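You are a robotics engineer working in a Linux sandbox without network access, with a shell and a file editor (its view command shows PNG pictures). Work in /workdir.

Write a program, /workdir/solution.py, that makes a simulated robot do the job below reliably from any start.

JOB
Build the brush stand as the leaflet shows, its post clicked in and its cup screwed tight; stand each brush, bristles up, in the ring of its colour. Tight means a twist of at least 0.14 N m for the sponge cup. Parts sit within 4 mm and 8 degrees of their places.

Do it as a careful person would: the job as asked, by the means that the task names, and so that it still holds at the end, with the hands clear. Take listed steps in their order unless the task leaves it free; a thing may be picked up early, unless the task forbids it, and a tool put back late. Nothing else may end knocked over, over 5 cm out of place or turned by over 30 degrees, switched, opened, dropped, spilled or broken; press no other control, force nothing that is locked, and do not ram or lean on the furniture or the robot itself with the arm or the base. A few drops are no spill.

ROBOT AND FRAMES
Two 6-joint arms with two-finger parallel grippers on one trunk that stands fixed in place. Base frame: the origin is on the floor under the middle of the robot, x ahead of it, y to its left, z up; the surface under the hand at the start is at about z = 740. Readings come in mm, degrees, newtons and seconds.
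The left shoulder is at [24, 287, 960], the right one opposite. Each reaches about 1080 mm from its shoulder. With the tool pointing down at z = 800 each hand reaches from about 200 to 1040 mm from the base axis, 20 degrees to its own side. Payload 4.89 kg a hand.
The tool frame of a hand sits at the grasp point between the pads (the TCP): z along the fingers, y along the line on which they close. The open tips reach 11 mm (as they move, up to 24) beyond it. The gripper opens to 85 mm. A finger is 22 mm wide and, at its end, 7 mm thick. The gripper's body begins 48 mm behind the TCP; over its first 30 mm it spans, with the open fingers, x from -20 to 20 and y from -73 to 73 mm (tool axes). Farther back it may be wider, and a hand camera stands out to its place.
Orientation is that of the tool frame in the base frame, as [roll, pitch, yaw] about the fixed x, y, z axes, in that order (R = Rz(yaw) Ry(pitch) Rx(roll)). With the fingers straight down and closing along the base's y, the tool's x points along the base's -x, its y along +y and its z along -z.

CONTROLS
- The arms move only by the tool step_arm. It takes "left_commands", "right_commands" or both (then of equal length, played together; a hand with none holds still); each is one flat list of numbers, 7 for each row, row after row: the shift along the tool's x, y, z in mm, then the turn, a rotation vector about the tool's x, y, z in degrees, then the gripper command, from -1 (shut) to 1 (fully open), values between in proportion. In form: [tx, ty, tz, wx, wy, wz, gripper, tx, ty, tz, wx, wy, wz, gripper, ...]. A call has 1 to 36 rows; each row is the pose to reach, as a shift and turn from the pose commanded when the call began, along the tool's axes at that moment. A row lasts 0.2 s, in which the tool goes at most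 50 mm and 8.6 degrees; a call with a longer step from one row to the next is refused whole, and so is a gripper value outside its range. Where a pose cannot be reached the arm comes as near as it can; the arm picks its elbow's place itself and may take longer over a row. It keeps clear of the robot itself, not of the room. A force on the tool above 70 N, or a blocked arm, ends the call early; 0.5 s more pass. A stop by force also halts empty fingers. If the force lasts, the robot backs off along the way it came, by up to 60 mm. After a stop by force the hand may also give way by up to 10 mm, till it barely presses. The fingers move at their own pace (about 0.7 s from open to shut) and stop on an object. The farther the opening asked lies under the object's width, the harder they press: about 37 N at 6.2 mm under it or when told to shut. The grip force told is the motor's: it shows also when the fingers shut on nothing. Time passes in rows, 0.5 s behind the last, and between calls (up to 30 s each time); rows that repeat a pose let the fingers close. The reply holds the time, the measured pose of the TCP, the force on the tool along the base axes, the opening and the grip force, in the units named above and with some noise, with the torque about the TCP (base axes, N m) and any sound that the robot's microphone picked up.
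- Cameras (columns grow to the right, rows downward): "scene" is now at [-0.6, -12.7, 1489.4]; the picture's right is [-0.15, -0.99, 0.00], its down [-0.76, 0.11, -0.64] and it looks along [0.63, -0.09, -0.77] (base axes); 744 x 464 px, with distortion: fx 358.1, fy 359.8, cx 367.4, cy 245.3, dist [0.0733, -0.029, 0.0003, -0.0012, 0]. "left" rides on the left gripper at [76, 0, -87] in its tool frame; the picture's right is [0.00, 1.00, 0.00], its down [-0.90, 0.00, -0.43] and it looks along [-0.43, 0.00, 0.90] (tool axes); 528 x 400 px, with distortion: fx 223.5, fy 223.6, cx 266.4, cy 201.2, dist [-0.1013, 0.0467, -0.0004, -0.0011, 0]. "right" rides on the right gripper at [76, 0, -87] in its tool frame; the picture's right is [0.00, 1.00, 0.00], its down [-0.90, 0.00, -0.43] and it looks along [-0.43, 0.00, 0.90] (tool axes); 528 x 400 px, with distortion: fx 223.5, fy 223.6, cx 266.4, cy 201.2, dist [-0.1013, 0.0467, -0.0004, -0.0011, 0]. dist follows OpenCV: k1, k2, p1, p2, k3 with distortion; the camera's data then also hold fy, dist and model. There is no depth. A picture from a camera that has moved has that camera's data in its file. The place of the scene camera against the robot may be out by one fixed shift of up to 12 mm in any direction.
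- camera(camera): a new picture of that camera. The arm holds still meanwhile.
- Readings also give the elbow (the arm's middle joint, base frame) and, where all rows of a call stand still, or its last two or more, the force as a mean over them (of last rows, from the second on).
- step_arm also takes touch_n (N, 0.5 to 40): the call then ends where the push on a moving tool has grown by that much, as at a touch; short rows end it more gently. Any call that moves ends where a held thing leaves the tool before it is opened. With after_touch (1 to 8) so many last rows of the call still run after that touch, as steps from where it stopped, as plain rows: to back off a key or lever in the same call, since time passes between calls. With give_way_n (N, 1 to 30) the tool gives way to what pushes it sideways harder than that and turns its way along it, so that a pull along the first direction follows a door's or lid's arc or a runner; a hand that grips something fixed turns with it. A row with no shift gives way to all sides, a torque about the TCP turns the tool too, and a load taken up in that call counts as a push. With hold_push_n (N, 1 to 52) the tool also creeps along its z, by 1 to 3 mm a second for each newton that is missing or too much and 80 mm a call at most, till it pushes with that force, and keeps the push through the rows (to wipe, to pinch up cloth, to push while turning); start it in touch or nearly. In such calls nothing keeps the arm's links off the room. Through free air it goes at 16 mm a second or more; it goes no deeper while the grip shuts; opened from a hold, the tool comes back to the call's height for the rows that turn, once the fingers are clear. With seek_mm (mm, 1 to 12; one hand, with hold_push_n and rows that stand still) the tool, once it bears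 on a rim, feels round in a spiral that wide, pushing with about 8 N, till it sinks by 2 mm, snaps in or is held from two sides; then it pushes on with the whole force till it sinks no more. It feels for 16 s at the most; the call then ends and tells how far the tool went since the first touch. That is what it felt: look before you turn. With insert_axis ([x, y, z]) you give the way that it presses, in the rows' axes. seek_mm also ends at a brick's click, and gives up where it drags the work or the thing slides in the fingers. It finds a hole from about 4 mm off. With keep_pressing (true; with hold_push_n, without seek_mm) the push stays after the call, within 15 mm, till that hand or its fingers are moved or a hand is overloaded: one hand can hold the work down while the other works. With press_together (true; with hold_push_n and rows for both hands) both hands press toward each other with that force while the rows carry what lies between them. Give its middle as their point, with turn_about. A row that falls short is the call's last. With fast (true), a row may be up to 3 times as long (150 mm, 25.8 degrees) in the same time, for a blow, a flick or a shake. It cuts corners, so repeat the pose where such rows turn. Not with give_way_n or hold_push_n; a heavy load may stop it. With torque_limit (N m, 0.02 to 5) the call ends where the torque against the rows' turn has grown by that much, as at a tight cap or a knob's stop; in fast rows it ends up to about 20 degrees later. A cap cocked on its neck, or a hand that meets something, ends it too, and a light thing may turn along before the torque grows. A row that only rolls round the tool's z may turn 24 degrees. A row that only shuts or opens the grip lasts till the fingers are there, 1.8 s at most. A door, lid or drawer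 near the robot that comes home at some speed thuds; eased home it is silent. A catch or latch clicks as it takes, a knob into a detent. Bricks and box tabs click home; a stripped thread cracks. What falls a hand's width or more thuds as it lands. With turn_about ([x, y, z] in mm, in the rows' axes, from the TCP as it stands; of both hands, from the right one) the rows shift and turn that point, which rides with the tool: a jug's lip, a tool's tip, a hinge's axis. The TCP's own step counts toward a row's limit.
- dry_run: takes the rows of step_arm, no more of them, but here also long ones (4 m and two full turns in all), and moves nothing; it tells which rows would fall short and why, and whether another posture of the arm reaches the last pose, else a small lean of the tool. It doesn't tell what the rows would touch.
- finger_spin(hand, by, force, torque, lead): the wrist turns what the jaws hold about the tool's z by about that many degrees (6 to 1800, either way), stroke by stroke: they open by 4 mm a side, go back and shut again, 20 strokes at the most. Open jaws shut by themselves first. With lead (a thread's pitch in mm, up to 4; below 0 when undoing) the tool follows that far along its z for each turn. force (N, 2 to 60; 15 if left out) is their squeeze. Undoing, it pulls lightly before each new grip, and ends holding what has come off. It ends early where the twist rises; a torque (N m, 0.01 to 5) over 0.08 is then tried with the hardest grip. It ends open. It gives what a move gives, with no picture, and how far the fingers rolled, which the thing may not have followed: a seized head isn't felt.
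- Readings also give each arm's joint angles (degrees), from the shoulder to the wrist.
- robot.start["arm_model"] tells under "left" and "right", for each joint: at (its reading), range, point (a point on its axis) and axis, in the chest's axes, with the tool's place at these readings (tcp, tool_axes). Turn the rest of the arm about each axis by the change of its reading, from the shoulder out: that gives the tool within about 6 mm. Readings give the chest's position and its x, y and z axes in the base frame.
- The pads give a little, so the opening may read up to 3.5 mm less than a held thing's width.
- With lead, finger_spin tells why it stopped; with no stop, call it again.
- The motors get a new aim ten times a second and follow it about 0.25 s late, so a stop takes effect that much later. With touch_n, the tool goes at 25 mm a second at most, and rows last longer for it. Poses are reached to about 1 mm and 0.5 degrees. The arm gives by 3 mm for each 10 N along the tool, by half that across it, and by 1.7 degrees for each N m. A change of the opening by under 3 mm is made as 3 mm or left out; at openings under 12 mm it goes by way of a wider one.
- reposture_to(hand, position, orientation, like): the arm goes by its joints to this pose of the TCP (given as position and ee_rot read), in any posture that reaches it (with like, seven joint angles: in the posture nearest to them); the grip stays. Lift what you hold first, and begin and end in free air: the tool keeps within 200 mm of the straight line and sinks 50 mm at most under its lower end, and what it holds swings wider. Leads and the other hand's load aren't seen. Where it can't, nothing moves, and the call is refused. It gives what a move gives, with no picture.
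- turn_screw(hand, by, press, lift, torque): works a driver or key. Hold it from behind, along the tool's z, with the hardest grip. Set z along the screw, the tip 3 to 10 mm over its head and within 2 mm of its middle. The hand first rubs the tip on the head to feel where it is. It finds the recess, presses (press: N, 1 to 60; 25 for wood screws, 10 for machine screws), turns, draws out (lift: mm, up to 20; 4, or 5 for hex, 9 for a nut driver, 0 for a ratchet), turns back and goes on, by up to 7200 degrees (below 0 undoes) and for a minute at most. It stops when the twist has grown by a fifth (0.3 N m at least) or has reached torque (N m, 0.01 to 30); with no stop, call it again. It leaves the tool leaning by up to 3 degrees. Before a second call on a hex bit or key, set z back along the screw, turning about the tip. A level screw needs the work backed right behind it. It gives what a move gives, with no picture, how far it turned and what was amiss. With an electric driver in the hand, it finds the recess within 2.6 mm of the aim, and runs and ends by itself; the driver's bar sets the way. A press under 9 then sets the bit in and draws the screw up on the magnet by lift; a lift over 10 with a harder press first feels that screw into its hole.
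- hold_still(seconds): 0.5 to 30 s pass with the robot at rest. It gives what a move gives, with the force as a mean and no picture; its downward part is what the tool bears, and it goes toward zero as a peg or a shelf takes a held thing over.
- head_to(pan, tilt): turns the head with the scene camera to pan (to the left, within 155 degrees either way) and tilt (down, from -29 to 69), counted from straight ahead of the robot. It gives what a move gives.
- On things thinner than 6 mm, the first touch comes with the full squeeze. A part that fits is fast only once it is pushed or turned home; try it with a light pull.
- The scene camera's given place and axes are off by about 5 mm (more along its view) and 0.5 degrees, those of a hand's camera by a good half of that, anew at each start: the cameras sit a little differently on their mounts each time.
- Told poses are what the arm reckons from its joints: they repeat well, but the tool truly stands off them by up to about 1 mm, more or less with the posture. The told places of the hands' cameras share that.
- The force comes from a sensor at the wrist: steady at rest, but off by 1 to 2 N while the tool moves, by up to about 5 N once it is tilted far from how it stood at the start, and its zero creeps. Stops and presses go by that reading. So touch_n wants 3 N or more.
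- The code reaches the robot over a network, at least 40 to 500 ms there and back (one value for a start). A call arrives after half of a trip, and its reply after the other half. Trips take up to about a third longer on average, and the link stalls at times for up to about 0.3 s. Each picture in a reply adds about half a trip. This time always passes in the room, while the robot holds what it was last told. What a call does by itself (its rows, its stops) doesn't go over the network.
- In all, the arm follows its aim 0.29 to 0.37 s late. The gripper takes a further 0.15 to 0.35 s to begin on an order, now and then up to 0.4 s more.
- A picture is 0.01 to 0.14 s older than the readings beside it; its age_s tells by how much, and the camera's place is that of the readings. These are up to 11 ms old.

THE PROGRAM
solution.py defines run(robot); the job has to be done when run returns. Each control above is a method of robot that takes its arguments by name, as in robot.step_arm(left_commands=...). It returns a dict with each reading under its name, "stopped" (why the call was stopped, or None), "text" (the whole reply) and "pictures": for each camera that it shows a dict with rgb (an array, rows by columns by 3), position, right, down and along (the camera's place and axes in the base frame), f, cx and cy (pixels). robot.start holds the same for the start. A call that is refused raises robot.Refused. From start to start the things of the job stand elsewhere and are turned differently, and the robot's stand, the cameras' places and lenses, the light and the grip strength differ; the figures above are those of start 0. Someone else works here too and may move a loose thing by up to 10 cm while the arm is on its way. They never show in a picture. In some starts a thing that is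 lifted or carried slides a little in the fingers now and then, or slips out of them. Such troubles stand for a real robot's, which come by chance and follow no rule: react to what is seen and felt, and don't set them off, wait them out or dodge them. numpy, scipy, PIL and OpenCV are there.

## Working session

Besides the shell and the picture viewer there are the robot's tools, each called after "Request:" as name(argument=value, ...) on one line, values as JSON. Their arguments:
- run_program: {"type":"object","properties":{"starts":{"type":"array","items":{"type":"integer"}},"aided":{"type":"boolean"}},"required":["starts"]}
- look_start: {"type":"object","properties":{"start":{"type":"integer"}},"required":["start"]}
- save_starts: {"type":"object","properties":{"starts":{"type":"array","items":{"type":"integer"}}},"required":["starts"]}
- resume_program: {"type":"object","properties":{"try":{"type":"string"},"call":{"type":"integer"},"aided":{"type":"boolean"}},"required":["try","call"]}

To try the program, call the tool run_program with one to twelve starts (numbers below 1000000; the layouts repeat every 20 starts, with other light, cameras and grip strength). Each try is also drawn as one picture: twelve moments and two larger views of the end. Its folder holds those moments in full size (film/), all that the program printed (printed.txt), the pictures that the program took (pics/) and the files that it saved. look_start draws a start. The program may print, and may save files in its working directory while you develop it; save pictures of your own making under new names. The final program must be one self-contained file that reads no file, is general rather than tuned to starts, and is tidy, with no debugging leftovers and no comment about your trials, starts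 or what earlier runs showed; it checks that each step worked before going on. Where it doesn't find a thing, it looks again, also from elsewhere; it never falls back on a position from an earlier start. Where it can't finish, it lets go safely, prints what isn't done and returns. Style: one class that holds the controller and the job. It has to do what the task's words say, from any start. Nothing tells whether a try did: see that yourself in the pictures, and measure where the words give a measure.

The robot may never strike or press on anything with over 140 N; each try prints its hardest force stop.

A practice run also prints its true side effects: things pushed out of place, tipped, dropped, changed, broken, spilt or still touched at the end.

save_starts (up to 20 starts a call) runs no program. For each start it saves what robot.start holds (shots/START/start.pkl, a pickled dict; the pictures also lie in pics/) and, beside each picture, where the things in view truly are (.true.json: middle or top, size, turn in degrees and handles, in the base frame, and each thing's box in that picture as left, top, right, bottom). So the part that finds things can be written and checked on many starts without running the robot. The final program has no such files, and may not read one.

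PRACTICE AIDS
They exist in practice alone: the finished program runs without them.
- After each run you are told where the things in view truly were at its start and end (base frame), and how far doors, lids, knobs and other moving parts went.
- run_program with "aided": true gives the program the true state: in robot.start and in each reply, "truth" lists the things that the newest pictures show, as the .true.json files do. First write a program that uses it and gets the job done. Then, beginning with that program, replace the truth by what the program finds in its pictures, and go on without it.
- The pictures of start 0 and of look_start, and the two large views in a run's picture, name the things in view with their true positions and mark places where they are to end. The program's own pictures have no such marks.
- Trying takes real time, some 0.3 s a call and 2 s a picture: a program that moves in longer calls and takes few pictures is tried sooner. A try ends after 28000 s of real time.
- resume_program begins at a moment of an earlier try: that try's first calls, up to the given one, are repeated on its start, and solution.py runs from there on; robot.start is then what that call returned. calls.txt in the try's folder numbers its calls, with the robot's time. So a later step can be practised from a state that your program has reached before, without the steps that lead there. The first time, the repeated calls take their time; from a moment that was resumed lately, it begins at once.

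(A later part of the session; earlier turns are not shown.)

```bash
cd /workdir && cat src/b_see.py
```

```text
# ------------------------------------------------------------------ seeing

def project(view, points):
    local = (np.asarray(points, float) - view.frame[:3, 3]) @ view.frame[:3, :3]
    depth = np.maximum(local[..., 2], 5.0)
    x, y = local[..., 0] / depth, local[..., 1] / depth
    k1, k2, p1, p2 = view.dist[:4]
    square = np.minimum(x * x + y * y, 2.5)
    scale = 1 + square * (k1 + k2 * square + 2 * (p1 * y + p2 * x) / np.maximum(square, 1e-9))
    bent = np.stack([x * scale + p2 * square, y * scale + p1 * square], -1)
    return (bent * view.focal + view.centre).astype(np.float32)


def sample(image, pixels):
    """Values at a 2-D array of pixel places; zero outside the picture."""
    return cv2.remap(image, pixels.astype(np.float32), None, cv2.INTER_LINEAR)


def ground(middle, reach, step, height):
    """A level grid of points round a place."""
    x, y = np.meshgrid(np.arange(-reach[0], reach[0], step) + middle[0],
                       np.arange(-reach[1], reach[1], step) + middle[1], indexing="ij")
    return np.stack([x, y, np.full_like(x, height)], -1)


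def without(view, bodies):
    """The view with what lies behind some convex bodies marked as unseen."""
    hidden = np.zeros(view.seen.shape, np.uint8)
    for points in bodies:
        if carry(inverse(view.frame), points)[:, 2].min() > 5:
            hull = cv2.convexHull(np.clip(project(view, points), -3000, 3000))
            cv2.fillConvexPoly(hidden, hull.round().astype(np.int32), 1)
    seen = view.seen * (1 - cv2.dilate(hidden, np.ones((3, 3), np.uint8)))
    return SimpleNamespace(**{**vars(view), "seen": seen, "sums": {}})


def make_view(picture, mount_error=np.zeros(6), hands=()):
    """A picture with its camera; `hands` are (pose, opening) pairs that hide the scene."""
    left, _, right = np.linalg.svd(np.array([picture[k] for k in ("right", "down", "along")]).T)
    view = SimpleNamespace(
        frame=nudged(pose(picture["position"], left @ right), mount_error),
        focal=np.array([picture["f"], picture.get("fy", picture["f"])]),
        centre=np.array([picture["cx"], picture["cy"]]), dist=picture.get("dist", np.zeros(5)),
        rgb=cv2.GaussianBlur(picture["rgb"].astype(np.float32), (0, 0), 0.6),
        seen=np.ones(picture["rgb"].shape[:2], np.float32), maps={})
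    table = sample(view.rgb, project(view, ground((560, 0), (260, 650), 8.0, TABLE))).reshape(-1, 3)
    pale = table[(table.min(1) > 0.74 * table.max(1)) & (table.min(1) > 70)]
    if len(pale) < 30:
        pale = view.rgb[::4, ::4].reshape(-1, 3)
    view.white = np.median(pale[pale.sum(1) >= np.percentile(pale.sum(1), 55)], 0)
    level = np.log((view.rgb + 4) / (view.white + 4))
    warm, yellow = level[..., 0] - level[..., 1], level[..., 1] - level[..., 2]
    view.hue, view.chroma = np.degrees(np.arctan2(yellow, warm)), np.hypot(warm, yellow)
    view.light = level.mean(2)
    return without(view, [carry(tool, [(x, y, z) for y, z in outline for x in (-half, half)])
                          for tool, opening in hands for outline, half in gripper_parts(opening)])


def colour_map(view, colour):
    """How much each pixel has of a colour, from 0 to 1."""
    def above(value, limit, blur):
        return np.clip(0.5 + (value - limit) / blur, 0, 1)

    if colour not in view.maps:
        if colour == "hollow":
            around = cv2.morphologyEx(view.light, cv2.MORPH_CLOSE, np.ones((35, 35), np.uint8))
            share = above(around - view.light, 0.2, 0.2)
        elif colour.startswith("thin "):
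            around = cv2.medianBlur(view.rgb.astype(np.uint8), 31)
            unlike = np.linalg.norm(np.log((view.rgb + 12) / (around + 12.0)), axis=2)
            share = colour_map(view, colour[5:]) * above(unlike, 0.2, 0.3)
        elif colour == "laden wood":
            share = np.max([colour_map(view, one) for one in ("wood", "black", "gold")], 0)
        else:
            hue, spread, dull, vivid, dark, bright = COLOURS[colour]
            share = (above(view.chroma, dull, 0.5 * abs(dull) if dull < 0.25 else 0.12)
                     * above(vivid, view.chroma, 0.12)
                     * above(view.light, dark, 0.3) * above(bright, view.light, 0.3))
            if spread < 180:
                share = share * above(spread, abs(wrap(view.hue - hue)), 10)
        view.maps[colour] = share.astype(np.float32)
    return view.maps[colour]


def covered(view, colour, points):
    """The amount of a colour and the visible area within the outline of some points."""
    if colour not in view.sums:
        both = np.dstack([colour_map(view, colour) * view.seen, view.seen])
        view.sums[colour] = np.cumsum(both, 1) - both / 2
    hull = cv2.convexHull(project(view, points))[:, 0]
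    hull = np.roll(hull, -hull[:, 1].argmin(), 0)
    last = hull[:, 1].argmax()
    down, up = hull[:last + 1], np.vstack([hull[:1], hull[:last - 1:-1]])
    step = (hull[last, 1] - hull[0, 1]) / 24
    rows = hull[0, 1] + step * (np.arange(24) + 0.5)
    ends = np.empty((2, 24, 2), np.float32)
    ends[0, :, 0] = np.interp(rows, down[:, 1], down[:, 0])
    ends[1, :, 0] = np.interp(rows, up[:, 1], up[:, 0])
    ends[..., 0] = np.clip(ends[..., 0], 0, view.seen.shape[1] - 1)
    ends[..., 1] = rows
    sums = sample(view.sums[colour], ends)
    return abs((sums[0] - sums[1]).sum(0)) * step


def likeness(views, name, frame):
    """How well a thing at a pose explains the pictures: near 1 if well, near 0 if not."""
    total = weights = 0.0
    for one in SHAPES[name].pieces:
        points, halo = carry(frame, one.points), carry(frame, one.halo)
        inside, band = np.zeros(2), np.zeros(2)
        for view in views:
            if (points[0] - view.frame[:3, 3]) @ view.frame[:3, 2] > 20:
                within = covered(view, one.colour, points)
                inside += within
                band += covered(view, one.colour, halo) - within
        weight = one.weight * inside[1] / (inside[1] + 15)
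        total += weight * (inside[0] / (inside[1] + 15) - band[0] / (abs(band[1]) + 5))
        weights += weight
    return total / max(weights, 0.5)


def find_edges(view, pixels, normals, reach, colour=None):
    """The strongest step along each normal, and whether it is a clear one."""
    offsets = np.arange(-reach - 1, reach + 1.01, 0.25)
    lines = pixels[:, None] + offsets[:, None] * normals[:, None]
    shades = sample(view.rgb, lines)
    steps = np.linalg.norm(shades[:, 8:] - shades[:, :-8], axis=2)
    merit, offsets = steps / (steps.max(1, keepdims=True) + 10), offsets[4:-4]
    if colour:
        share = sample(colour_map(view, colour), lines)
        merit = merit + 1.5 * (share[:, :-8] - share[:, 8:])
    best = (merit - 0.3 * (offsets / reach) ** 2).argmax(1)
    near = steps * (abs(offsets - offsets[best][:, None]) < 1.3)
    peak = np.clip(near - 0.7 * near.max(1, keepdims=True), 0, None) + 1e-9
    found = (peak * offsets).sum(1) / peak.sum(1)
    clear = (near.max(1) > 14) & (sample(view.seen, lines[:, ::2]).min(1) > 0.5)
    return pixels + found[:, None] * normals, clear


def outline(view, body, frame):
    """Points along the outline of a convex body (own frame), and its normals in the picture."""
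    pixels = project(view, carry(frame, body))
    order = cv2.convexHull(pixels, returnPoints=False)[:, 0]
    order = np.append(order, order[0])
    sides = np.diff(pixels[order], axis=0)
    walked = np.append(0, np.cumsum(np.linalg.norm(sides, axis=1) + 1e-6))
    stops = np.linspace(0, walked[-1], int(np.clip(walked[-1] / 4, 8, 70)), endpoint=False)
    side = np.searchsorted(walked, stops, "right") - 1
    points = np.column_stack([np.interp(stops, walked, c) for c in body[order].T])
    return points, sides[side, ::-1] * (1, -1) / np.diff(walked)[side, None]


def outline_edges(view, name, frame, reach):
    """Points of a thing's outline with the edges seen next to them."""
    matches = []
    for one in SHAPES[name].pieces:
        points, normals = outline(view, one.points, frame)
        pixels = project(view, carry(frame, points))
        edges, clear = find_edges(view, pixels, normals, reach, one.colour)
        matches.append((points[clear], normals[clear], edges[clear]))
    return [np.vstack(column) for column in zip(*matches)]


def edge_share(view, name, frame, within=1.7):
    """How much of a thing's visible outline is seen as an edge; this holds in shadow too."""
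    bodies, found, visible = SHAPES[name].outlines, 0.0, 5.0
    for body in bodies:
        points, normals = outline(view, body, frame)
        pixels = project(view, carry(frame, points))
        edges, clear = find_edges(view, pixels, normals, 5)
        seen = sample(view.seen, pixels[None])[0]
        for other in bodies:
            if other is not body:
                hull = cv2.convexHull(project(view, carry(frame, other)))
                seen *= [cv2.pointPolygonTest(hull, at, True) < -0.5 for at in pixels.tolist()]
        off = np.linalg.norm(edges - pixels, axis=1)
        found += np.sum(seen * clear * np.where(off < within, 1, -0.4))
        visible += seen.sum()
    return found / visible


def evidence(views, name, frame):
    """How well colours and edges together bear out a thing at a pose."""
    edges = np.mean([edge_share(view, name, frame, 1.1) for view in views])
    return likeness(views, name, frame) + edges


def refine(views, name, place, spread, reaches=(4, 2.5, 2)):
    """Fits place(values) to the edges seen; `spread` says how far each value may stray.

    Blur makes outlines look wider or narrower, so their growth is fitted along."""
    spread = np.append(spread, 0.5)
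    values = np.zeros(len(spread))
    for reach in reaches:
        matches = [outline_edges(view, name, place(values[:-1]), reach) for view in views]

        def misfit(trial):
            frame = place(trial[:-1])
            off = np.concatenate([((project(view, carry(frame, points)) - edges) * normals).sum(1)
                                  for view, (points, normals, edges) in zip(views, matches)])
            off, scale = off + trial[-1], 0.25 * reach
            robust = np.sign(off) * np.sqrt(np.log1p((off / scale) ** 2)) * scale
            return np.append(robust, trial / spread)

        steps = 0.03 * np.eye(len(values))
        values = least_squares(misfit, values, max_nfev=12, jac=lambda at: np.column_stack(
            [(misfit(at + step) - misfit(at - step)) / 0.06 for step in steps])).x
    return place(values[:-1])


def climb(views, name, place, steps):
    """Searches round place(0) for the pose with the best likeness."""
    start = np.vstack([np.zeros(len(steps)), np.diag(steps)])
    best = minimize(lambda values: -likeness(views, name, place(values)), start[0],
                    method="Nelder-Mead",
                    options={"initial_simplex": start, "xatol": 0.3, "fatol": 0.004, "maxfev": 130})
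    return -best.fun, place(best.x)


def level_moves(name, frame):
    """place(x, y, yaw, z, roll, pitch): a thing moved in the base frame, about its middle."""
    middle = carry(frame, middle_of(name))

    def place(values):
        x, y, yaw, z, roll, pitch = np.append(values, np.zeros(6 - len(values)))
        return nudged(pose(middle), np.array([x, y, z, roll, pitch, yaw])) @ shifted(frame, -middle)
    return place


def grip_moves(name, tool, held):
    """place(along, pitch, across, spin): a held thing moved between the pads."""
    grip = tool @ held @ pose(SHAPES[name].grip * Z)
    hinge = held[1, :3]

    def place(values):
        along, pitch, across, spin = np.append(values, np.zeros(4 - len(values)))
        slid = pose(across * np.cross(hinge, Z) + along * Z, turn(hinge, pitch) @ turn(Z, spin))
        return grip @ slid @ pose(-SHAPES[name].grip * Z)
    return place


def near_side(view, frame, radius, heights):
    """A narrow band of points up the side of a long thing that faces the camera (own frame)."""
    towards = (inverse(frame) @ view.frame)[:3, 3] * (1, 1, 0)
    towards /= np.linalg.norm(towards)
    line = radius * towards + np.linspace(-2, 2, 9)[:, None] * np.cross(Z, towards)
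    return line + np.asarray(heights, float)[:, None, None] * Z


def half_depth(view, name, frame):
    """How far a held long thing stands out from its axis towards the camera."""
    flat_on = name == "post" and abs(view.frame[:3, 0] @ frame[:3, 1]) > 0.7
    return (POST_THICKNESS if flat_on else SHAPES[name].width) / 2


def shades(view, frame, radius, heights):
    """The colours along such a band, as logarithms."""
    points = carry(frame, near_side(view, frame, radius, heights))
    return np.log(sample(view.rgb, project(view, points)).mean(1) + 12)


def rise_of_marks(view, name, frame, before):
    """How far a held ferrule, or the post's stud, has shifted since `before`, a view and pose."""
    heights = np.arange(-26, 26.1, 0.25)
    radius = half_depth(view, name, frame)
    marks = [np.linalg.norm(np.gradient(shades(*seen, radius, 116 + heights), axis=0), axis=1)
             for seen in ((view, frame), before)]
    now, then = (np.sqrt(one) - np.sqrt(one).mean() for one in marks)
    match = np.correlate(now, then, "same")
    return heights[np.where(abs(heights + 4) < 14, match, -np.inf).argmax()]


def swing_of_tip(view, name, place):
    """How far a long thing at place(0) has swung about the pads, from where its end is seen."""
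    frame, heights = place(0), np.arange(-20, 20.1, 0.25)
    radius = (0.8 if name == "post" else 0.6) * half_depth(view, name, frame)
    colours = shades(view, frame, radius, heights)
    colours -= 0.6 * colours.mean(1, keepdims=True)
    steps = np.linalg.norm(colours[12:] - colours[:-12], axis=1)
    last = np.flatnonzero(steps >= min(0.11, steps.max()))[-1]
    end = heights[6:-6][np.where(np.arange(len(steps)) > last - 12, steps, 0).argmax()]
    tip, seen = near_side(view, frame, radius, [0, end])[:, 4]
    rows = project(view, [carry(frame, tip), carry(place(1), tip), carry(frame, seen)])[:, 1]
    return np.clip((rows[2] - rows[0]) / (rows[1] - rows[0]), -12, 12)


def fit_held(view, name, place, before):
    """Two poses of a held thing: one slid only along its axis, and one that has swung too."""
    if SHAPES[name].length > 100:
        along = rise_of_marks(view, name, place([0]), before)
        swung = place([along, swing_of_tip(view, name, lambda by: place([along, by]))])
    else:
        along = max(np.arange(-20, 8.1, 0.5), key=lambda by: evidence([view], name, place([by])))
        swung = refine([view], name, lambda values: place(values + (along, 0, 0, 0)),
                       (3, 4, 1.5, 0.3), (7, 4, 2.5, 2))
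    return place([along]), swung


def resting(name, spot, floor, yaw=0.0, tilt=0.0, spin=0.0):
    """The pose of a thing whose middle is over a spot and that touches the floor."""
    axes = turn(Z, yaw) @ turn(Y, tilt) @ turn(Z, spin)
    lowest = (SHAPES[name].points @ axes[2]).min() if tilt else POST_SLOT * (name == "post")
    return pose(np.append(spot[:2] - (axes @ middle_of(name))[:2], floor - lowest), axes)


def levelled(name, frame):
    """The same pose of a round thing with its y axis level, or of the post lying on a face."""
    spin = spin_of(frame) if name == "post" else 0
    return pointing(frame[:3, 3], frame[:3, 2]) @ pose(axes=turn(Z, spin))


def yaws_of(name, tilt):
    return range(0, (360 if tilt else SHAPES[name].alike) - 5, 12)


def fit_resting(views, name, spot, floor, tilt=0.0):
    """The likeness and pose of a thing that rests near a spot, standing or lying."""
    yaws = yaws_of(name, tilt)
    turns = len(yaws) > 1
    for _ in range(1 + turns):
        frame = max((resting(name, spot, floor, yaw, tilt) for yaw in yaws),
                    key=lambda trial: likeness(views, name, trial))
        score, frame = climb(views, name, level_moves(name, frame), (5, 5, 6)[:2 + turns])
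        spot = carry(frame, middle_of(name))
    return score, frame


def fit_closely(views, name, spot, floor):
    """The evidence and pose of a loose thing near a spot, out of all the ways it may rest."""
    shape, fits = SHAPES[name], []
    for angles in product(range(0, 360, 45), shape.tilts, (0, 90) if name == "post" else (0,)):
        frame = resting(name, spot, floor, *angles)
        fits.append(climb(views, name, level_moves(name, frame), (4, 4, 15)))
    frames = [refine(views, name, level_moves(name, frame), (5, 5, 8))
              for _, frame in sorted(fits, key=lambda fit: -fit[0])[:4]]
    frame = fit_resting(views, name, spot, floor)[1]
    frames.append(refine(views, name, level_moves(name, frame), (5, 5, 3)))
    score, frame = max(((evidence(views, name, frame) - 0.08 * lies(frame), frame)
                        for frame in frames), key=lambda fit: fit[0])
    if lies(frame):
        frame = levelled(name, refine(views, name, level_moves(name, frame), (5, 5, 8, 1, 5, 5)))
    return score, frame


def share_at(views, colour, grid):
    """The share of a colour at some points, over all the views that show them."""
    pixels = [project(view, grid) for view in views]
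    seen = sum(sample(view.seen, at) for view, at in zip(views, pixels))
    share = sum(sample(colour_map(view, colour) * view.seen, at) for view, at in zip(views, pixels))
    return (share / (seen + 0.3)).astype(np.float32)


def patches(views, name, tilt, height, middle, reach):
    """Spots where the pictures, seen from above, agree on a thing's colour and outline."""
    main = SHAPES[name].pieces[0]
    width = np.ptp(main.points, axis=0)[:2].min()
    step, merit = max(2.0, width / 35), 0.0
    grid = ground(middle, reach, step, height)
    share = share_at(views, main.colour, grid)
    for yaw in yaws_of(name, tilt):
        corners = carry(resting(name, np.zeros(2), 0, yaw, tilt), main.points)[:, 1::-1] / step
        half = int(abs(corners).max()) + 7
        inside = np.zeros((2 * half + 1,) * 2, np.float32)
        cv2.fillConvexPoly(inside, cv2.convexHull((corners + half).round().astype(np.int32)), 1)
        band = cv2.dilate(inside, cv2.getStructuringElement(cv2.MORPH_ELLIPSE, (11, 11))) - inside
        merit = np.maximum(merit, cv2.filter2D(share, -1, inside / inside.sum() - band / band.sum(),
                                               borderType=cv2.BORDER_CONSTANT))
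    window = np.ones((2 * int(max(width, 30) / step / 2) + 1,) * 2, np.uint8)
    peaks = np.argwhere((merit == cv2.dilate(merit, window)) & (merit > max(0.12, merit.max() / 3)))
    return [grid[i, j] for i, j in sorted(peaks, key=lambda at: -merit[at[0], at[1]])[:4]]


def rods(views, name, middle, reach):
    """Poses, at any slant, in which the pictures agree on thin strips of a brush's colours."""
    step, pieces = 4.0, SHAPES[name].pieces
    grid = np.stack([ground(middle, reach, step, TABLE + z) for z in np.arange(0, 200, step)], 2)
    size = np.array(grid.shape[:3])
    shares = [share_at(views, "thin " + one.colour, grid.reshape(size[0], -1, 3)).reshape(size)
              for one in pieces]
    seeds = []
    for share in shares[:2]:
        share = gaussian_filter(share, 0.8)
        peaks = np.argwhere(share == maximum_filter(share, 3))
        seeds += list(peaks[np.argsort(-share[tuple(peaks.T)])[:60]])
    rise = np.linspace(-0.999, 0.999, 900)
    angle = 2.4 * np.arange(len(rise))
    axes = np.column_stack([np.sqrt(1 - rise ** 2) * np.cos(angle),
                            np.sqrt(1 - rise ** 2) * np.sin(angle), rise])
    tips = np.array(seeds)[:, None, None] - np.arange(8, 130, 12)[:, None, None] * axes / step
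    merit = 0.0
    for one, share, count in zip(pieces, shares, (8, 4, 3)):
        for height in np.linspace(one.points[0, 2], one.points[-1, 2], count + 2)[1:-1]:
            at = np.clip(np.rint(tips + height * axes / step).astype(int), 0, size - 1)
            merit = merit + share[at[..., 0], at[..., 1], at[..., 2]]
    tips = grid[0, 0, 0] + step * tips
    ends = tips + SHAPES[name].length * axes
    merit[np.minimum(tips[..., 2], ends[..., 2]) < TABLE - 6] = 0
    frames = []
    for _ in range(6):
        best = np.unravel_index(merit.argmax(), merit.shape)
        frames.append(pointing(tips[best], axes[best[2]]))
        merit[np.linalg.norm(tips - tips[best], axis=3) + np.linalg.norm(ends - ends[best], axis=3) < 40] = 0
    return frames


def free_moves(name, frame):
    """place(x, y, z, roll, pitch, spin): a thing moved in its own axes, about its middle."""
    return lambda values: nudged(frame, np.append(values, 0)[:6], middle_of(name))


def fit_freely(views, name, frame, *steps):
    """The evidence and pose of a thing that is near a pose, at any slant."""
    for size in steps:
        frame = climb(views, name, free_moves(name, frame), size)[1]
    frame = refine(views, name, free_moves(name, frame), [4] * len(size))
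    return evidence(views, name, frame), frame if name == "disc" else levelled(name, frame)


def fit_disc(views, spot):
    """The evidence and pose of the disc near a spot, flat or propped up on some side."""
    starts = [pose((*spot[:2], TABLE + 16))]
    starts += [pose((*spot[:2], TABLE + 50), turn(axis, 25)) for axis in (X, Y, -X, -Y)]
    fits = [climb(views, "bare disc", free_moves("bare disc", start), (10, 10, 15, 12, 12))
            for start in starts]
    frame = max(fits, key=lambda fit: fit[0])[1]
    frame = max((frame @ pose(axes=turn(Z, yaw)) for yaw in range(0, 360, 10)),
                key=lambda trial: likeness(views, "disc", trial))
    return fit_freely(views, "disc", frame, (6, 6, 12, 8, 8, 6), (3, 3, 5, 4, 4, 3))


def fit_egg(views, seat):
    """The pose of the egg in the cup, upright or leaning to some side."""
    starts = [nudged(seat, np.append(5 * Z, 40 * axis), 13 * Z) for axis in (X, Y, -X, -Y)]
    fits = [fit_freely(views, "egg", start, (2, 2, 2, 10, 10)) for start in [seat] + starts]
    return max(fits, key=lambda fit: fit[0])[1]


def mount_error(picture):
    """How a hand camera sits on its mount, from the open gripper's outline in its picture.

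    Also gives the share of that outline which was found in place."""
    view = make_view(picture)
    grey = view.rgb.mean(2)
    along = np.linspace(0, 1, 8)[:, None, None]
    points = (GRIPPER_EDGES[:, 0] * (1 - along) + GRIPPER_EDGES[:, 1] * along).reshape(-1, 3)
    runs = np.tile(GRIPPER_EDGES[:, 1] - GRIPPER_EDGES[:, 0], (len(along), 1))
    points, runs = np.vstack([points, points * (1, -1, 1)]), np.vstack([runs, runs * (-1, 1, -1)])

    def pixels(error, shift=0.0):
        view.frame = nudged(CAMERA_MOUNT, error)
        return project(view, points + shift)

    error = np.zeros(6)
    normals = (pixels(error, 0.05 * runs) - pixels(error))[:, ::-1] * (1, -1)
    normals /= np.linalg.norm(normals, axis=1, keepdims=True)
    shifts = np.mgrid[-7:7.1:0.7, -7:7.1:0.7, -12:12.1:1].reshape(3, -1).T
    trials = pixels(error, -(shifts @ CAMERA_MOUNT[:3, :3].T)[:, None])
    contrast = sample(grey, trials + 2 * normals) - sample(grey, trials - 2 * normals)
    error[:3] = shifts[np.clip(contrast, -20, 60).sum(1).argmax()]
    view.maps["dark"] = np.clip(1 - grey / view.white.mean(), 0, 1)
    for reach in (3, 2, 2):
        edges, clear = find_edges(view, pixels(error), normals, reach, "dark")

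        def misfit(trial):
            off = ((pixels(trial) - edges) * normals).sum(1) * clear
            return np.append(off / 0.3, trial / (4, 4, 8, 0.35, 0.35, 0.35))

        error = least_squares(misfit, error, loss="cauchy", jac=lambda at: np.column_stack(
            [(misfit(at + step) - misfit(at - step)) / 0.04 for step in 0.02 * np.eye(6)])).x
    return error, np.mean(clear & (abs(misfit(error)[:-6]) < 1.5))
```

```bash
cd /workdir && sed -n 1,440p src/c_class.py
```

```text
# ------------------------------------------------------------------- robot

class BrushStand:
    """The controller and the job. A step that fails raises RuntimeError."""

    def __init__(self, robot):
        self.robot = robot
        self.state = dict(robot.start)
        self.aims = {hand: self.tool(hand) for hand in HANDS}
        self.openings = dict.fromkeys(HANDS, OPEN)
        self.mounts = {camera: np.zeros(6) for camera in HANDS + ("scene",)}
        self.poses = {"table": pose(TABLE * Z)}
        self.held = dict.fromkeys(HANDS)
        self.done = []
        self.clues = {}
        self.screwed = 0.0
        self.post_popped = False

    # Moving

    def call(self, control, **arguments):
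        try:
            reply = getattr(self.robot, control)(**arguments)
        except self.robot.Refused as refusal:
            raise RuntimeError(f"{control} was refused: {refusal}") from refusal
        self.state.update(reply)
        if "pop" in str(reply.get("heard")) and "post" in self.done:
            self.post_popped = True
        return reply

    def tool(self, hand):
        axes = Rotation.from_euler("xyz", self.state[hand + "_ee_rot"], degrees=True).as_matrix()
        return pose(self.state[hand + "_position"], axes)

    def wrist(self, hand):
        """About how far the wrist is turned; this tells its two limits apart."""
        return SIDE[hand] * self.state[hand + "_joint angles"][-1] / 2

    def commands(self, hand, poses):
        rows, last = [], np.zeros(3)
        for frame in poses:
            step = inverse(self.aims[hand]) @ frame
            swing = Rotation.from_matrix(step[:3, :3]).as_rotvec(degrees=True)
            if np.linalg.norm(swing - last) > 180:
                swing *= 1 - 360 / np.linalg.norm(swing)
            rows += [*step[:3, 3], *swing, 2 * self.openings[hand] / OPEN - 1]
            last = swing
        return {hand + "_commands": [float(value) for value in rows]}

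    def play(self, hand, poses, **options):
        """Runs one call of rows and keeps track of the commanded pose."""
        reply = self.call("step_arm", **self.commands(hand, poses), **options)
        tool = self.tool(hand)
        on_aim = gap(tool, poses[-1]) < 0.9 and angle_between(tool, poses[-1]) < 0.6
        self.aims[hand] = poses[-1] if on_aim else tool
        if self.held[hand] and not self.still_holds(hand):
            raise RuntimeError(f"the {self.held[hand].name} left the fingers")
        return reply

    def move(self, hand, target, step=45.0, **options):
        """Moves in a straight line; tells whether the hand came through without a stop."""
        poses = straight_path(hand, self.aims[hand], target, step, 7.4, self.wrist(hand)) + [target]
        while poses:
            far = [angle_between(self.aims[hand], frame) > 90 for frame in poses[:36]]
            count = (far + [True]).index(True)
            stopped = self.play(hand, poses[:count], **options)["stopped"]
            if stopped or gap(self.tool(hand), poses[count - 1]) > 10:
                return False
            poses = poses[count:]
        return True

    def keeps_apart(self, hand, corners):
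        """Whether a way from where a hand is stays well off the other hand."""
        spine = np.linspace(0, -WRIST, 5)[:, None] * Z
        other = carry(self.tool(OTHER[hand]), spine)
        tools = path_through(hand, [self.aims[hand], *corners], 30, 15, self.wrist(hand))
        gaps = [cdist(carry(tool, spine), other).min() for tool in [self.aims[hand], *tools]]
        return min(gaps) > min(200, gaps[0] - 5)

    def go(self, hand, target, step=45.0):
        """Moves through free air."""
        if gap(self.aims[hand], target) > 1 or angle_between(self.aims[hand], target) > 0.5:
            if not (self.keeps_apart(hand, [target]) and self.move(hand, target, step)):
                raise RuntimeError(f"the {hand} hand was held up")

    def shift(self, hand, by, step=5.0, **options):
        return self.move(hand, shifted(self.aims[hand], by), step, **options)

    def load(self, hand):
        """The upward force on a hand at rest."""
        return self.call("hold_still", seconds=0.5)[hand + "_contact_force"][2]

    def unload(self, hand):
        """Moves up or down until the hand neither presses nor pulls."""
        for _ in range(4):
            force = self.load(hand)
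            if abs(force + 0.5) < 2:
                return
            self.shift(hand, 0.35 * (force + 0.5) * Z)

    def corners(self, hand, stops):
        """A way up, across over some poses and down, as high as the things below require."""
        held, lowest = self.held[hand], max(stop[2, 3] for stop in stops)
        opening = min(OPEN, max(self.openings[hand], self.state[hand + "_opening"]))
        for height in np.arange(lowest, max(lowest + 1, 1150), 20):
            corners = [raised(stop, height) for stop in stops]
            tools = path_through(hand, corners, 20, 10, self.wrist(hand))
            balls = [arm_balls(hand, tool, opening) for tool in tools]
            if held:
                skin = carry(held.frame, SHAPES[held.name].skin)
                balls += [np.pad(carry(tool, skin), ((0, 0), (0, 1))) for tool in tools]
            if room_for(np.vstack(balls), self.poses).min() > 17:
                break
        return corners + stops[-1:]

    def route(self, hand, target, *beyond):
        """The corners of a way to a pose that the arm can follow, and go on from; else None.

        Where the hand can't swing round as it leans, it is set upright for the way across."""
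        start = self.aims[hand]
        for stops in ([start, target], [start, upright(start), upright(target), target]):
            corners = self.corners(hand, stops)
            poses = path_through(hand, [start, *corners, *beyond], 150, 25, self.wrist(hand))
            rows = self.commands(hand, poses[::-(1 + len(poses) // 37)][::-1])
            if (self.keeps_apart(hand, [*corners, *beyond])
                    and "fall short" not in self.call("dry_run", **rows)["text"]):
                return corners
        return None

    def travel(self, hand, target):
        for corner in self.route(hand, target) or self.corners(hand, [self.aims[hand], target]):
            self.go(hand, corner)

    def grip(self, hand, opening):
        self.openings[hand] = min(opening, OPEN)
        self.play(hand, [self.aims[hand]] * 2)

    def still_holds(self, hand):
        if self.held[hand].name == "egg":
            return self.state[hand + "_grasp_force"] > 2
        return self.state[hand + "_opening"] > 3

    def feel(self, hand, reach):
        """Feels round for a hole with the held thing, then takes the push off again."""
        aim = self.aims[hand]
        self.play(hand, [aim] * 3, hold_push_n=8, seek_mm=reach,
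                  insert_axis=[float(value) for value in -aim[2, :3]])
        self.unload(hand)

    def park(self, hand, offset=PARKING):
        """Takes a hand to its own side, facing the stand."""
        spot = self.poses["foot"][:3, 3] + np.multiply(offset, (1, SIDE[hand], 1))
        target = pose(spot, tool_axes(-SIDE[hand] * 85, 25))
        if gap(self.tool(hand), target) > 30:
            self.travel(hand, target)

    # Looking

    def view(self, camera, picture):
        hands = [(self.tool(hand), self.state[hand + "_opening"]) for hand in HANDS]
        return make_view(picture, self.mounts[camera], hands)

    def look(self, camera):
        return self.view(camera, self.call("camera", camera=camera)["pictures"][camera])

    def look_from(self, hand, targets):
        """Views from those of some poses that the hand can reach."""
        views = []
        for target in targets:
            if (crowding(hand, [target], OPEN, self.poses) < 0.02
                    and self.route(hand, target, raised(target, 1050))):
                self.travel(hand, target)
                views.append(self.look(hand))
        return views

    def look_round(self, hand, name, frame, from_low=False):
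        """Yields close views of a thing, first from the sides on which most of it shows."""
        centre, sides, used = carry(frame, middle_of(name)), [], set()
        near = 260 if name in BRUSHES else 215
        stances = [(290, 42)] * from_low + [(near, 28), (near, 15), (near + 30, 40), (near + 85, 15)]
        for (distance, lean), yaw in product(stances, (-60, 0, 60, -30, 30, -90, 90, -120, 120)):
            target = facing(centre, distance, yaw, lean)
            cost = 0.004 * len(sides) - exposure(name, frame, target, self.poses)
            sides.append((cost, yaw, target))
        for _, yaw, target in sorted(sides, key=lambda side: side[0]):
            for view in self.look_from(hand, [] if yaw in used else [target]):
                used.add(yaw)
                yield view

    def free_of(self, views, names):
        """The views with what these things and the held ones hide marked as unseen."""
        things = [(name, self.poses[name]) for name in names]
        things += [(held.name, self.tool(hand) @ held.frame)
                   for hand, held in self.held.items() if held]
        bodies = [carry(frame, one.points) for name, frame in things for one in SHAPES[name].pieces]
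        return [without(view, bodies) for view in views]

    def calibrate(self, hand):
        """Finds how the hand's camera sits, with the pale table behind the open fingers."""
        picture, best = self.robot.start["pictures"][hand], 0.0
        for shift in ((-80, 80 * SIDE[hand], 30), (-60, 80 * SIDE[hand], 0), None):
            error, share = mount_error(picture)
            if share > best:
                self.mounts[hand], best = error, share
            if best > 0.7 or not shift:
                return
            self.shift(hand, shift, 45)
            picture = self.call("camera", camera=hand)["pictures"][hand]

    def floor(self, spot):
        """The height of what a thing would rest on at a spot."""
        height = TABLE
        for name in ("board", "block", "foot", "disc"):
            if name in self.poses:
                frame = self.poses[name]
                if distance_to(name, frame, [(spot[0], spot[1], frame[2, 3] + 3)])[0] < 6:
                    height = frame[2, 3] + SHAPES[name].pieces[0].points[:, 2].max()
        return height

    def shown(self, name, frame):
        """What can be seen of a thing at a pose: of a brush in a ring, only its top."""
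        on_foot = distance_to("foot", self.poses["foot"], frame[None, :3, 3])[0] < 10
        return name + " top" if name in BRUSHES and on_foot and not lies(frame) else name

    def sightings(self, views, name, middle, reach):
        """Where a thing may be: (score, name, pose) for each patch of its colour."""
        def spots(height, tilt=0):
            return patches(views, name, tilt, TABLE + height, middle, reach)

        if name in BRUSHES:
            found = [fit_freely(views, self.shown(name, frame), frame, (3, 3, 6, 3, 3))
                     for frame in rods(views, name, middle, reach)]
        elif name == "disc":
            found = [fit_disc(views, spot) for spot in spots(35)[:2]]
        elif name in PARTS:
            levels = (0, PARTS["disc"][0]) if "disc" in self.done else (0,)
            found = [fit_resting(views, name, spot, self.floor(spot), tilt)
                     for level, tilt in product(levels, (0, *SHAPES[name].tilts))
                     for spot in spots(level + (16 if tilt else 26), tilt)]
        else:
            found = [fit_resting(views, name, spot, TABLE) for spot in spots(middle_of(name)[2])]
        return [(score, name, frame) for score, frame in sorted(found, key=lambda one: -one[0])
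                if score > 0.3 and frame[0, 3] > 240 and self.unclaimed(name, frame)]

    def unclaimed(self, name, frame):
        """Whether no other loose thing is known to be where this one would be."""
        centre = [carry(frame, middle_of(name))]
        return all(distance_to(other, self.poses[other], centre) > 3
                   for other in ORDER if other in self.poses and name in ORDER)

    def clutter(self, name):
        """The things in known places that could be taken for this one."""
        return [other for other in self.done + self.in_block() if other not in (name, "disc")]

    def search(self, views, names, middle, reach):
        """Finds things in pictures, each at a place of its own; gives those not found."""
        missing = list(names)
        found = [one for name in names for one in self.sightings(views, name, middle, reach)]
        for _, name, frame in sorted(found, key=lambda one: -one[0]):
            if name in missing and self.unclaimed(name, frame):
                missing.remove(name)
                self.poses[name] = frame
        return missing

    def sweep(self, hand, spot):
        """Views from above, all round a spot."""
        self.openings[hand] = OPEN
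        corners = ((-130, -110), (0, -110), (0, 110), (-130, 110))
        return self.look_from(hand, [pose((spot[0] + x, spot[1] + y, 990), tool_axes(0))
                                     for x, y in corners])

    def study(self, hand, name):
        """Looks at a loose thing from close by; False if it isn't near where it was seen."""
        self.openings[hand] = OPEN
        views = list(islice(self.look_round(hand, name, self.poses[name]), 3))
        centre = carry(self.poses.pop(name), middle_of(name))
        return bool(views) and self.pin_down(name, self.free_of(views, self.clutter(name)), centre)

    def pin_down(self, name, views, centre):
        """Finds a loose thing exactly in close views of a spot; tells whether it is there."""
        found = self.sightings(views, name, centre, (max(70, SHAPES[name].length),) * 2)
        score, _, frame = found[0] if found else (0, name, pose(centre - middle_of(name)))
        centre = carry(frame, middle_of(name))
        if name in PARTS:
            on_floor = fit_closely(views, name, centre, self.floor(centre))
            if name != "disc" or on_floor[0] > score - 0.1:
                score, frame = on_floor
        else:
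            flat = resting(name, centre, self.floor(centre), yaw_of(frame), *SHAPES[name].tilts)
            frame = flat if gap(flat, frame) < 5 and angle_between(flat, frame) < 4 else frame
        if score < 0.6 or not self.unclaimed(name, frame):
            return False
        if name == "post" and not lies(frame):
            frame = pose(frame[:3, 3], self.poses["board"][:3, :3])
            frame = refine(views, name, level_moves(name, frame), (5, 5))
        self.poses[name] = frame
        return True

    def find(self, hand, name):
        """Looks for a loose thing round where it was last known to be, and then farther out."""
        self.poses.pop(name, None)
        middle = self.clues.get(name, self.poses["block" if name in BRUSHES else "board"])[:2, 3]
        for shift in ((0, 0), (-150, -200), (-150, 200), (150, -200), (150, 200)):
            views = self.free_of(self.sweep(hand, middle + shift), self.clutter(name))
            found = self.sightings(views, name, middle + shift, (300, 280)) if views else []
            for _, _, self.poses[name] in found[:3]:
                if self.study(hand, name):
                    return True
        return False

    def measure(self, name, views, riders=()):
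        """Fits a resting thing anew and moves along the things that stand in it.

        False if the last of the views doesn't show it there."""
        frame = self.poses[name]
        turns = name in ("foot", "disc") or lies(frame)
        score, near = climb(views[-1:], name, level_moves(name, frame), (3, 3, 3)[:2 + turns])
        if score < SHAPES[name].seen:
            if edge_share(views[-1], name, frame) < 0.35:
                return False
        elif gap(near, frame) > 5:
            frame, views = near, views[-1:]
        frame = refine(views, name, level_moves(name, frame), (5, 5, 5)[:2 + turns])
        self.settle(name, frame, riders)
        return True

    def in_block(self):
        """The brushes that stand in the block's holes."""
        return [name for name in BRUSHES if name in self.poses and tilt_of(self.poses[name]) < 8
                and distance_to("block", self.poses["block"], carry(self.poses[name], [10 * Z])) < -8]

    def confirm(self, name, views):
        """Measures a thing that the hand is coming to. A brush is too thin to tell its distance."""
        if name not in BRUSHES:
            return self.measure(name, views)
        view, frame = views[-1], self.poses[name]
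        across, shown = view.frame[:3, 0], self.shown(name, frame)
        score, near = climb([view], shown, lambda by: shifted(frame, by * across), (2,))
        if score > SHAPES[shown].seen and gap(near, frame) < 4:
            self.poses[name] = near
            return True
        return max(edge_share(view, shown, shifted(frame, by * across)) for by in (-1, 0, 1)) > 0.33

    def locate(self, name, views, riders=()):
        """Finds a large thing exactly, near where it was, and moves along what stands in it."""
        before = self.poses[name]
        middle = carry(before, middle_of(name))
        spots = patches(views, name, 0, middle[2], middle, (220, 220)) if views else []
        score, frame = max((fit_resting(views, name, spot, before[2, 3]) for spot in spots),
                           key=lambda fit: fit[0], default=(0, None))
        if score < SHAPES[name].seen:
            raise RuntimeError(f"the {name} was not found")
        self.settle(name, refine(views, name, level_moves(name, frame), (5, 5, 5)), riders)

    def settle(self, name, frame, riders):
        for rider in riders:
            self.poses[rider] = frame @ inverse(self.poses[name]) @ self.poses[rider]
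        self.poses[name] = frame

    def overview(self):
        """Finds the foot, the board and the block roughly, with the head's camera."""
        view = self.view("scene", self.robot.start["pictures"]["scene"])
        for pan in (0, 20, -20, None):
            if not self.search([view], ["foot"], (580, 0), (300, 600)):
                if not self.search([view], ["board", "block"], self.poses["foot"][:2, 3], (230, 450)):
                    return
            if pan is None:
                raise RuntimeError("the foot, the board or the block is not in view")
            for hand in HANDS:
                self.go(hand, pose((450, SIDE[hand] * 560, 1080), tool_axes(0)))
            self.call("head_to", pan=pan, tilt=50)
            view = self.look("scene")

    def stand(self):
        """The part by which the stand is measured, and its other parts so far."""
        name = "disc" if "disc" in self.done else "foot"
        return name, [other for other in ["foot"] + self.done if other != name]

    def find_stand(self, hand):
        name, riders = self.stand()
        top = carry(self.poses[name], 22 * Z)
        views = self.look_from(hand, [facing(top, 290, SIDE[hand] * yaw, 10) for yaw in (-40, 20)])
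        self.locate(name, self.free_of(views, []), riders)

    def follow_stand(self, view):
        """Measures where the stand is now; False if it isn't about where it was."""
        name, riders = self.stand()
        return self.measure(name, self.free_of([view], set(riders) - {"foot"}), riders)

    def find_brushes(self, hand, names):
        """Finds the block, and which of these brushes stands in which of its holes."""
        top, known = carry(self.poses["block"], 60 * Z), self.in_block()
        views = self.look_from(hand, [facing(top, 300, yaw, 25) for yaw in (-20, 35, 80)])
        self.locate("block", views, known)
        holes = [pose(hole) for hole in carry(self.poses["block"], BLOCK_HOLES)]
        scores = np.zeros((len(names), len(holes)))
        for (row, name), (column, hole) in product(enumerate(names), enumerate(holes)):
            as_before = name in known and gap(self.poses[name], hole) < 15
            scores[row, column] = likeness(views, name, hole) + 0.2 * as_before
        for row, column in zip(*linear_sum_assignment(-scores)):
            if scores[row, column] > 0.12:
                self.poses[names[row]] = holes[column]

    def find_parts(self, hand):
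        """Finds the board, and the loose parts on it and round it."""
        middle = self.poses["board"][:3, 3]
        views = self.sweep(hand, middle)
        self.locate("board", views)
        names = [name for name in PARTS if name not in self.done]
        for name in names:
            self.poses.pop(name, None)
        if "disc" in names:
            names.remove("disc")
            self.search(views, ["disc"], middle, (300, 280))
        hidden = ({"disc"} ^ set(self.done)) & set(self.poses)
        self.search(self.free_of(views, hidden), names, middle, (300, 280))

    def survey(self):
        for hand in HANDS:
            self.calibrate(hand)
        self.overview()
        self.poses["leaflet"] = pose(self.poses["foot"][:3, 3] + 160 * X, turn(Y, 35))
        self.park("left")
        self.find_brushes("right", list(BRUSHES))
        self.park("right")
        self.find_stand("left")
        self.poses["leaflet"] = self.poses["foot"] @ pose(168 * X, turn(Y, 35))
        self.find_parts("left")

    def check_stand(self, hand, view):
        """Measures the stand under a held thing. The disc hides it from that hand's camera,
        and the other hand's tells only if it has moved a good way."""
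        hidden, before = self.held[hand].name == "disc", dict(self.poses)
        there = self.follow_stand(self.look(OTHER[hand]) if hidden else view)
        if hidden:
            there, self.poses = there and gap(before["foot"], self.poses["foot"]) < 12, before
        if not there:
            raise RuntimeError("the stand is not where it was")
```

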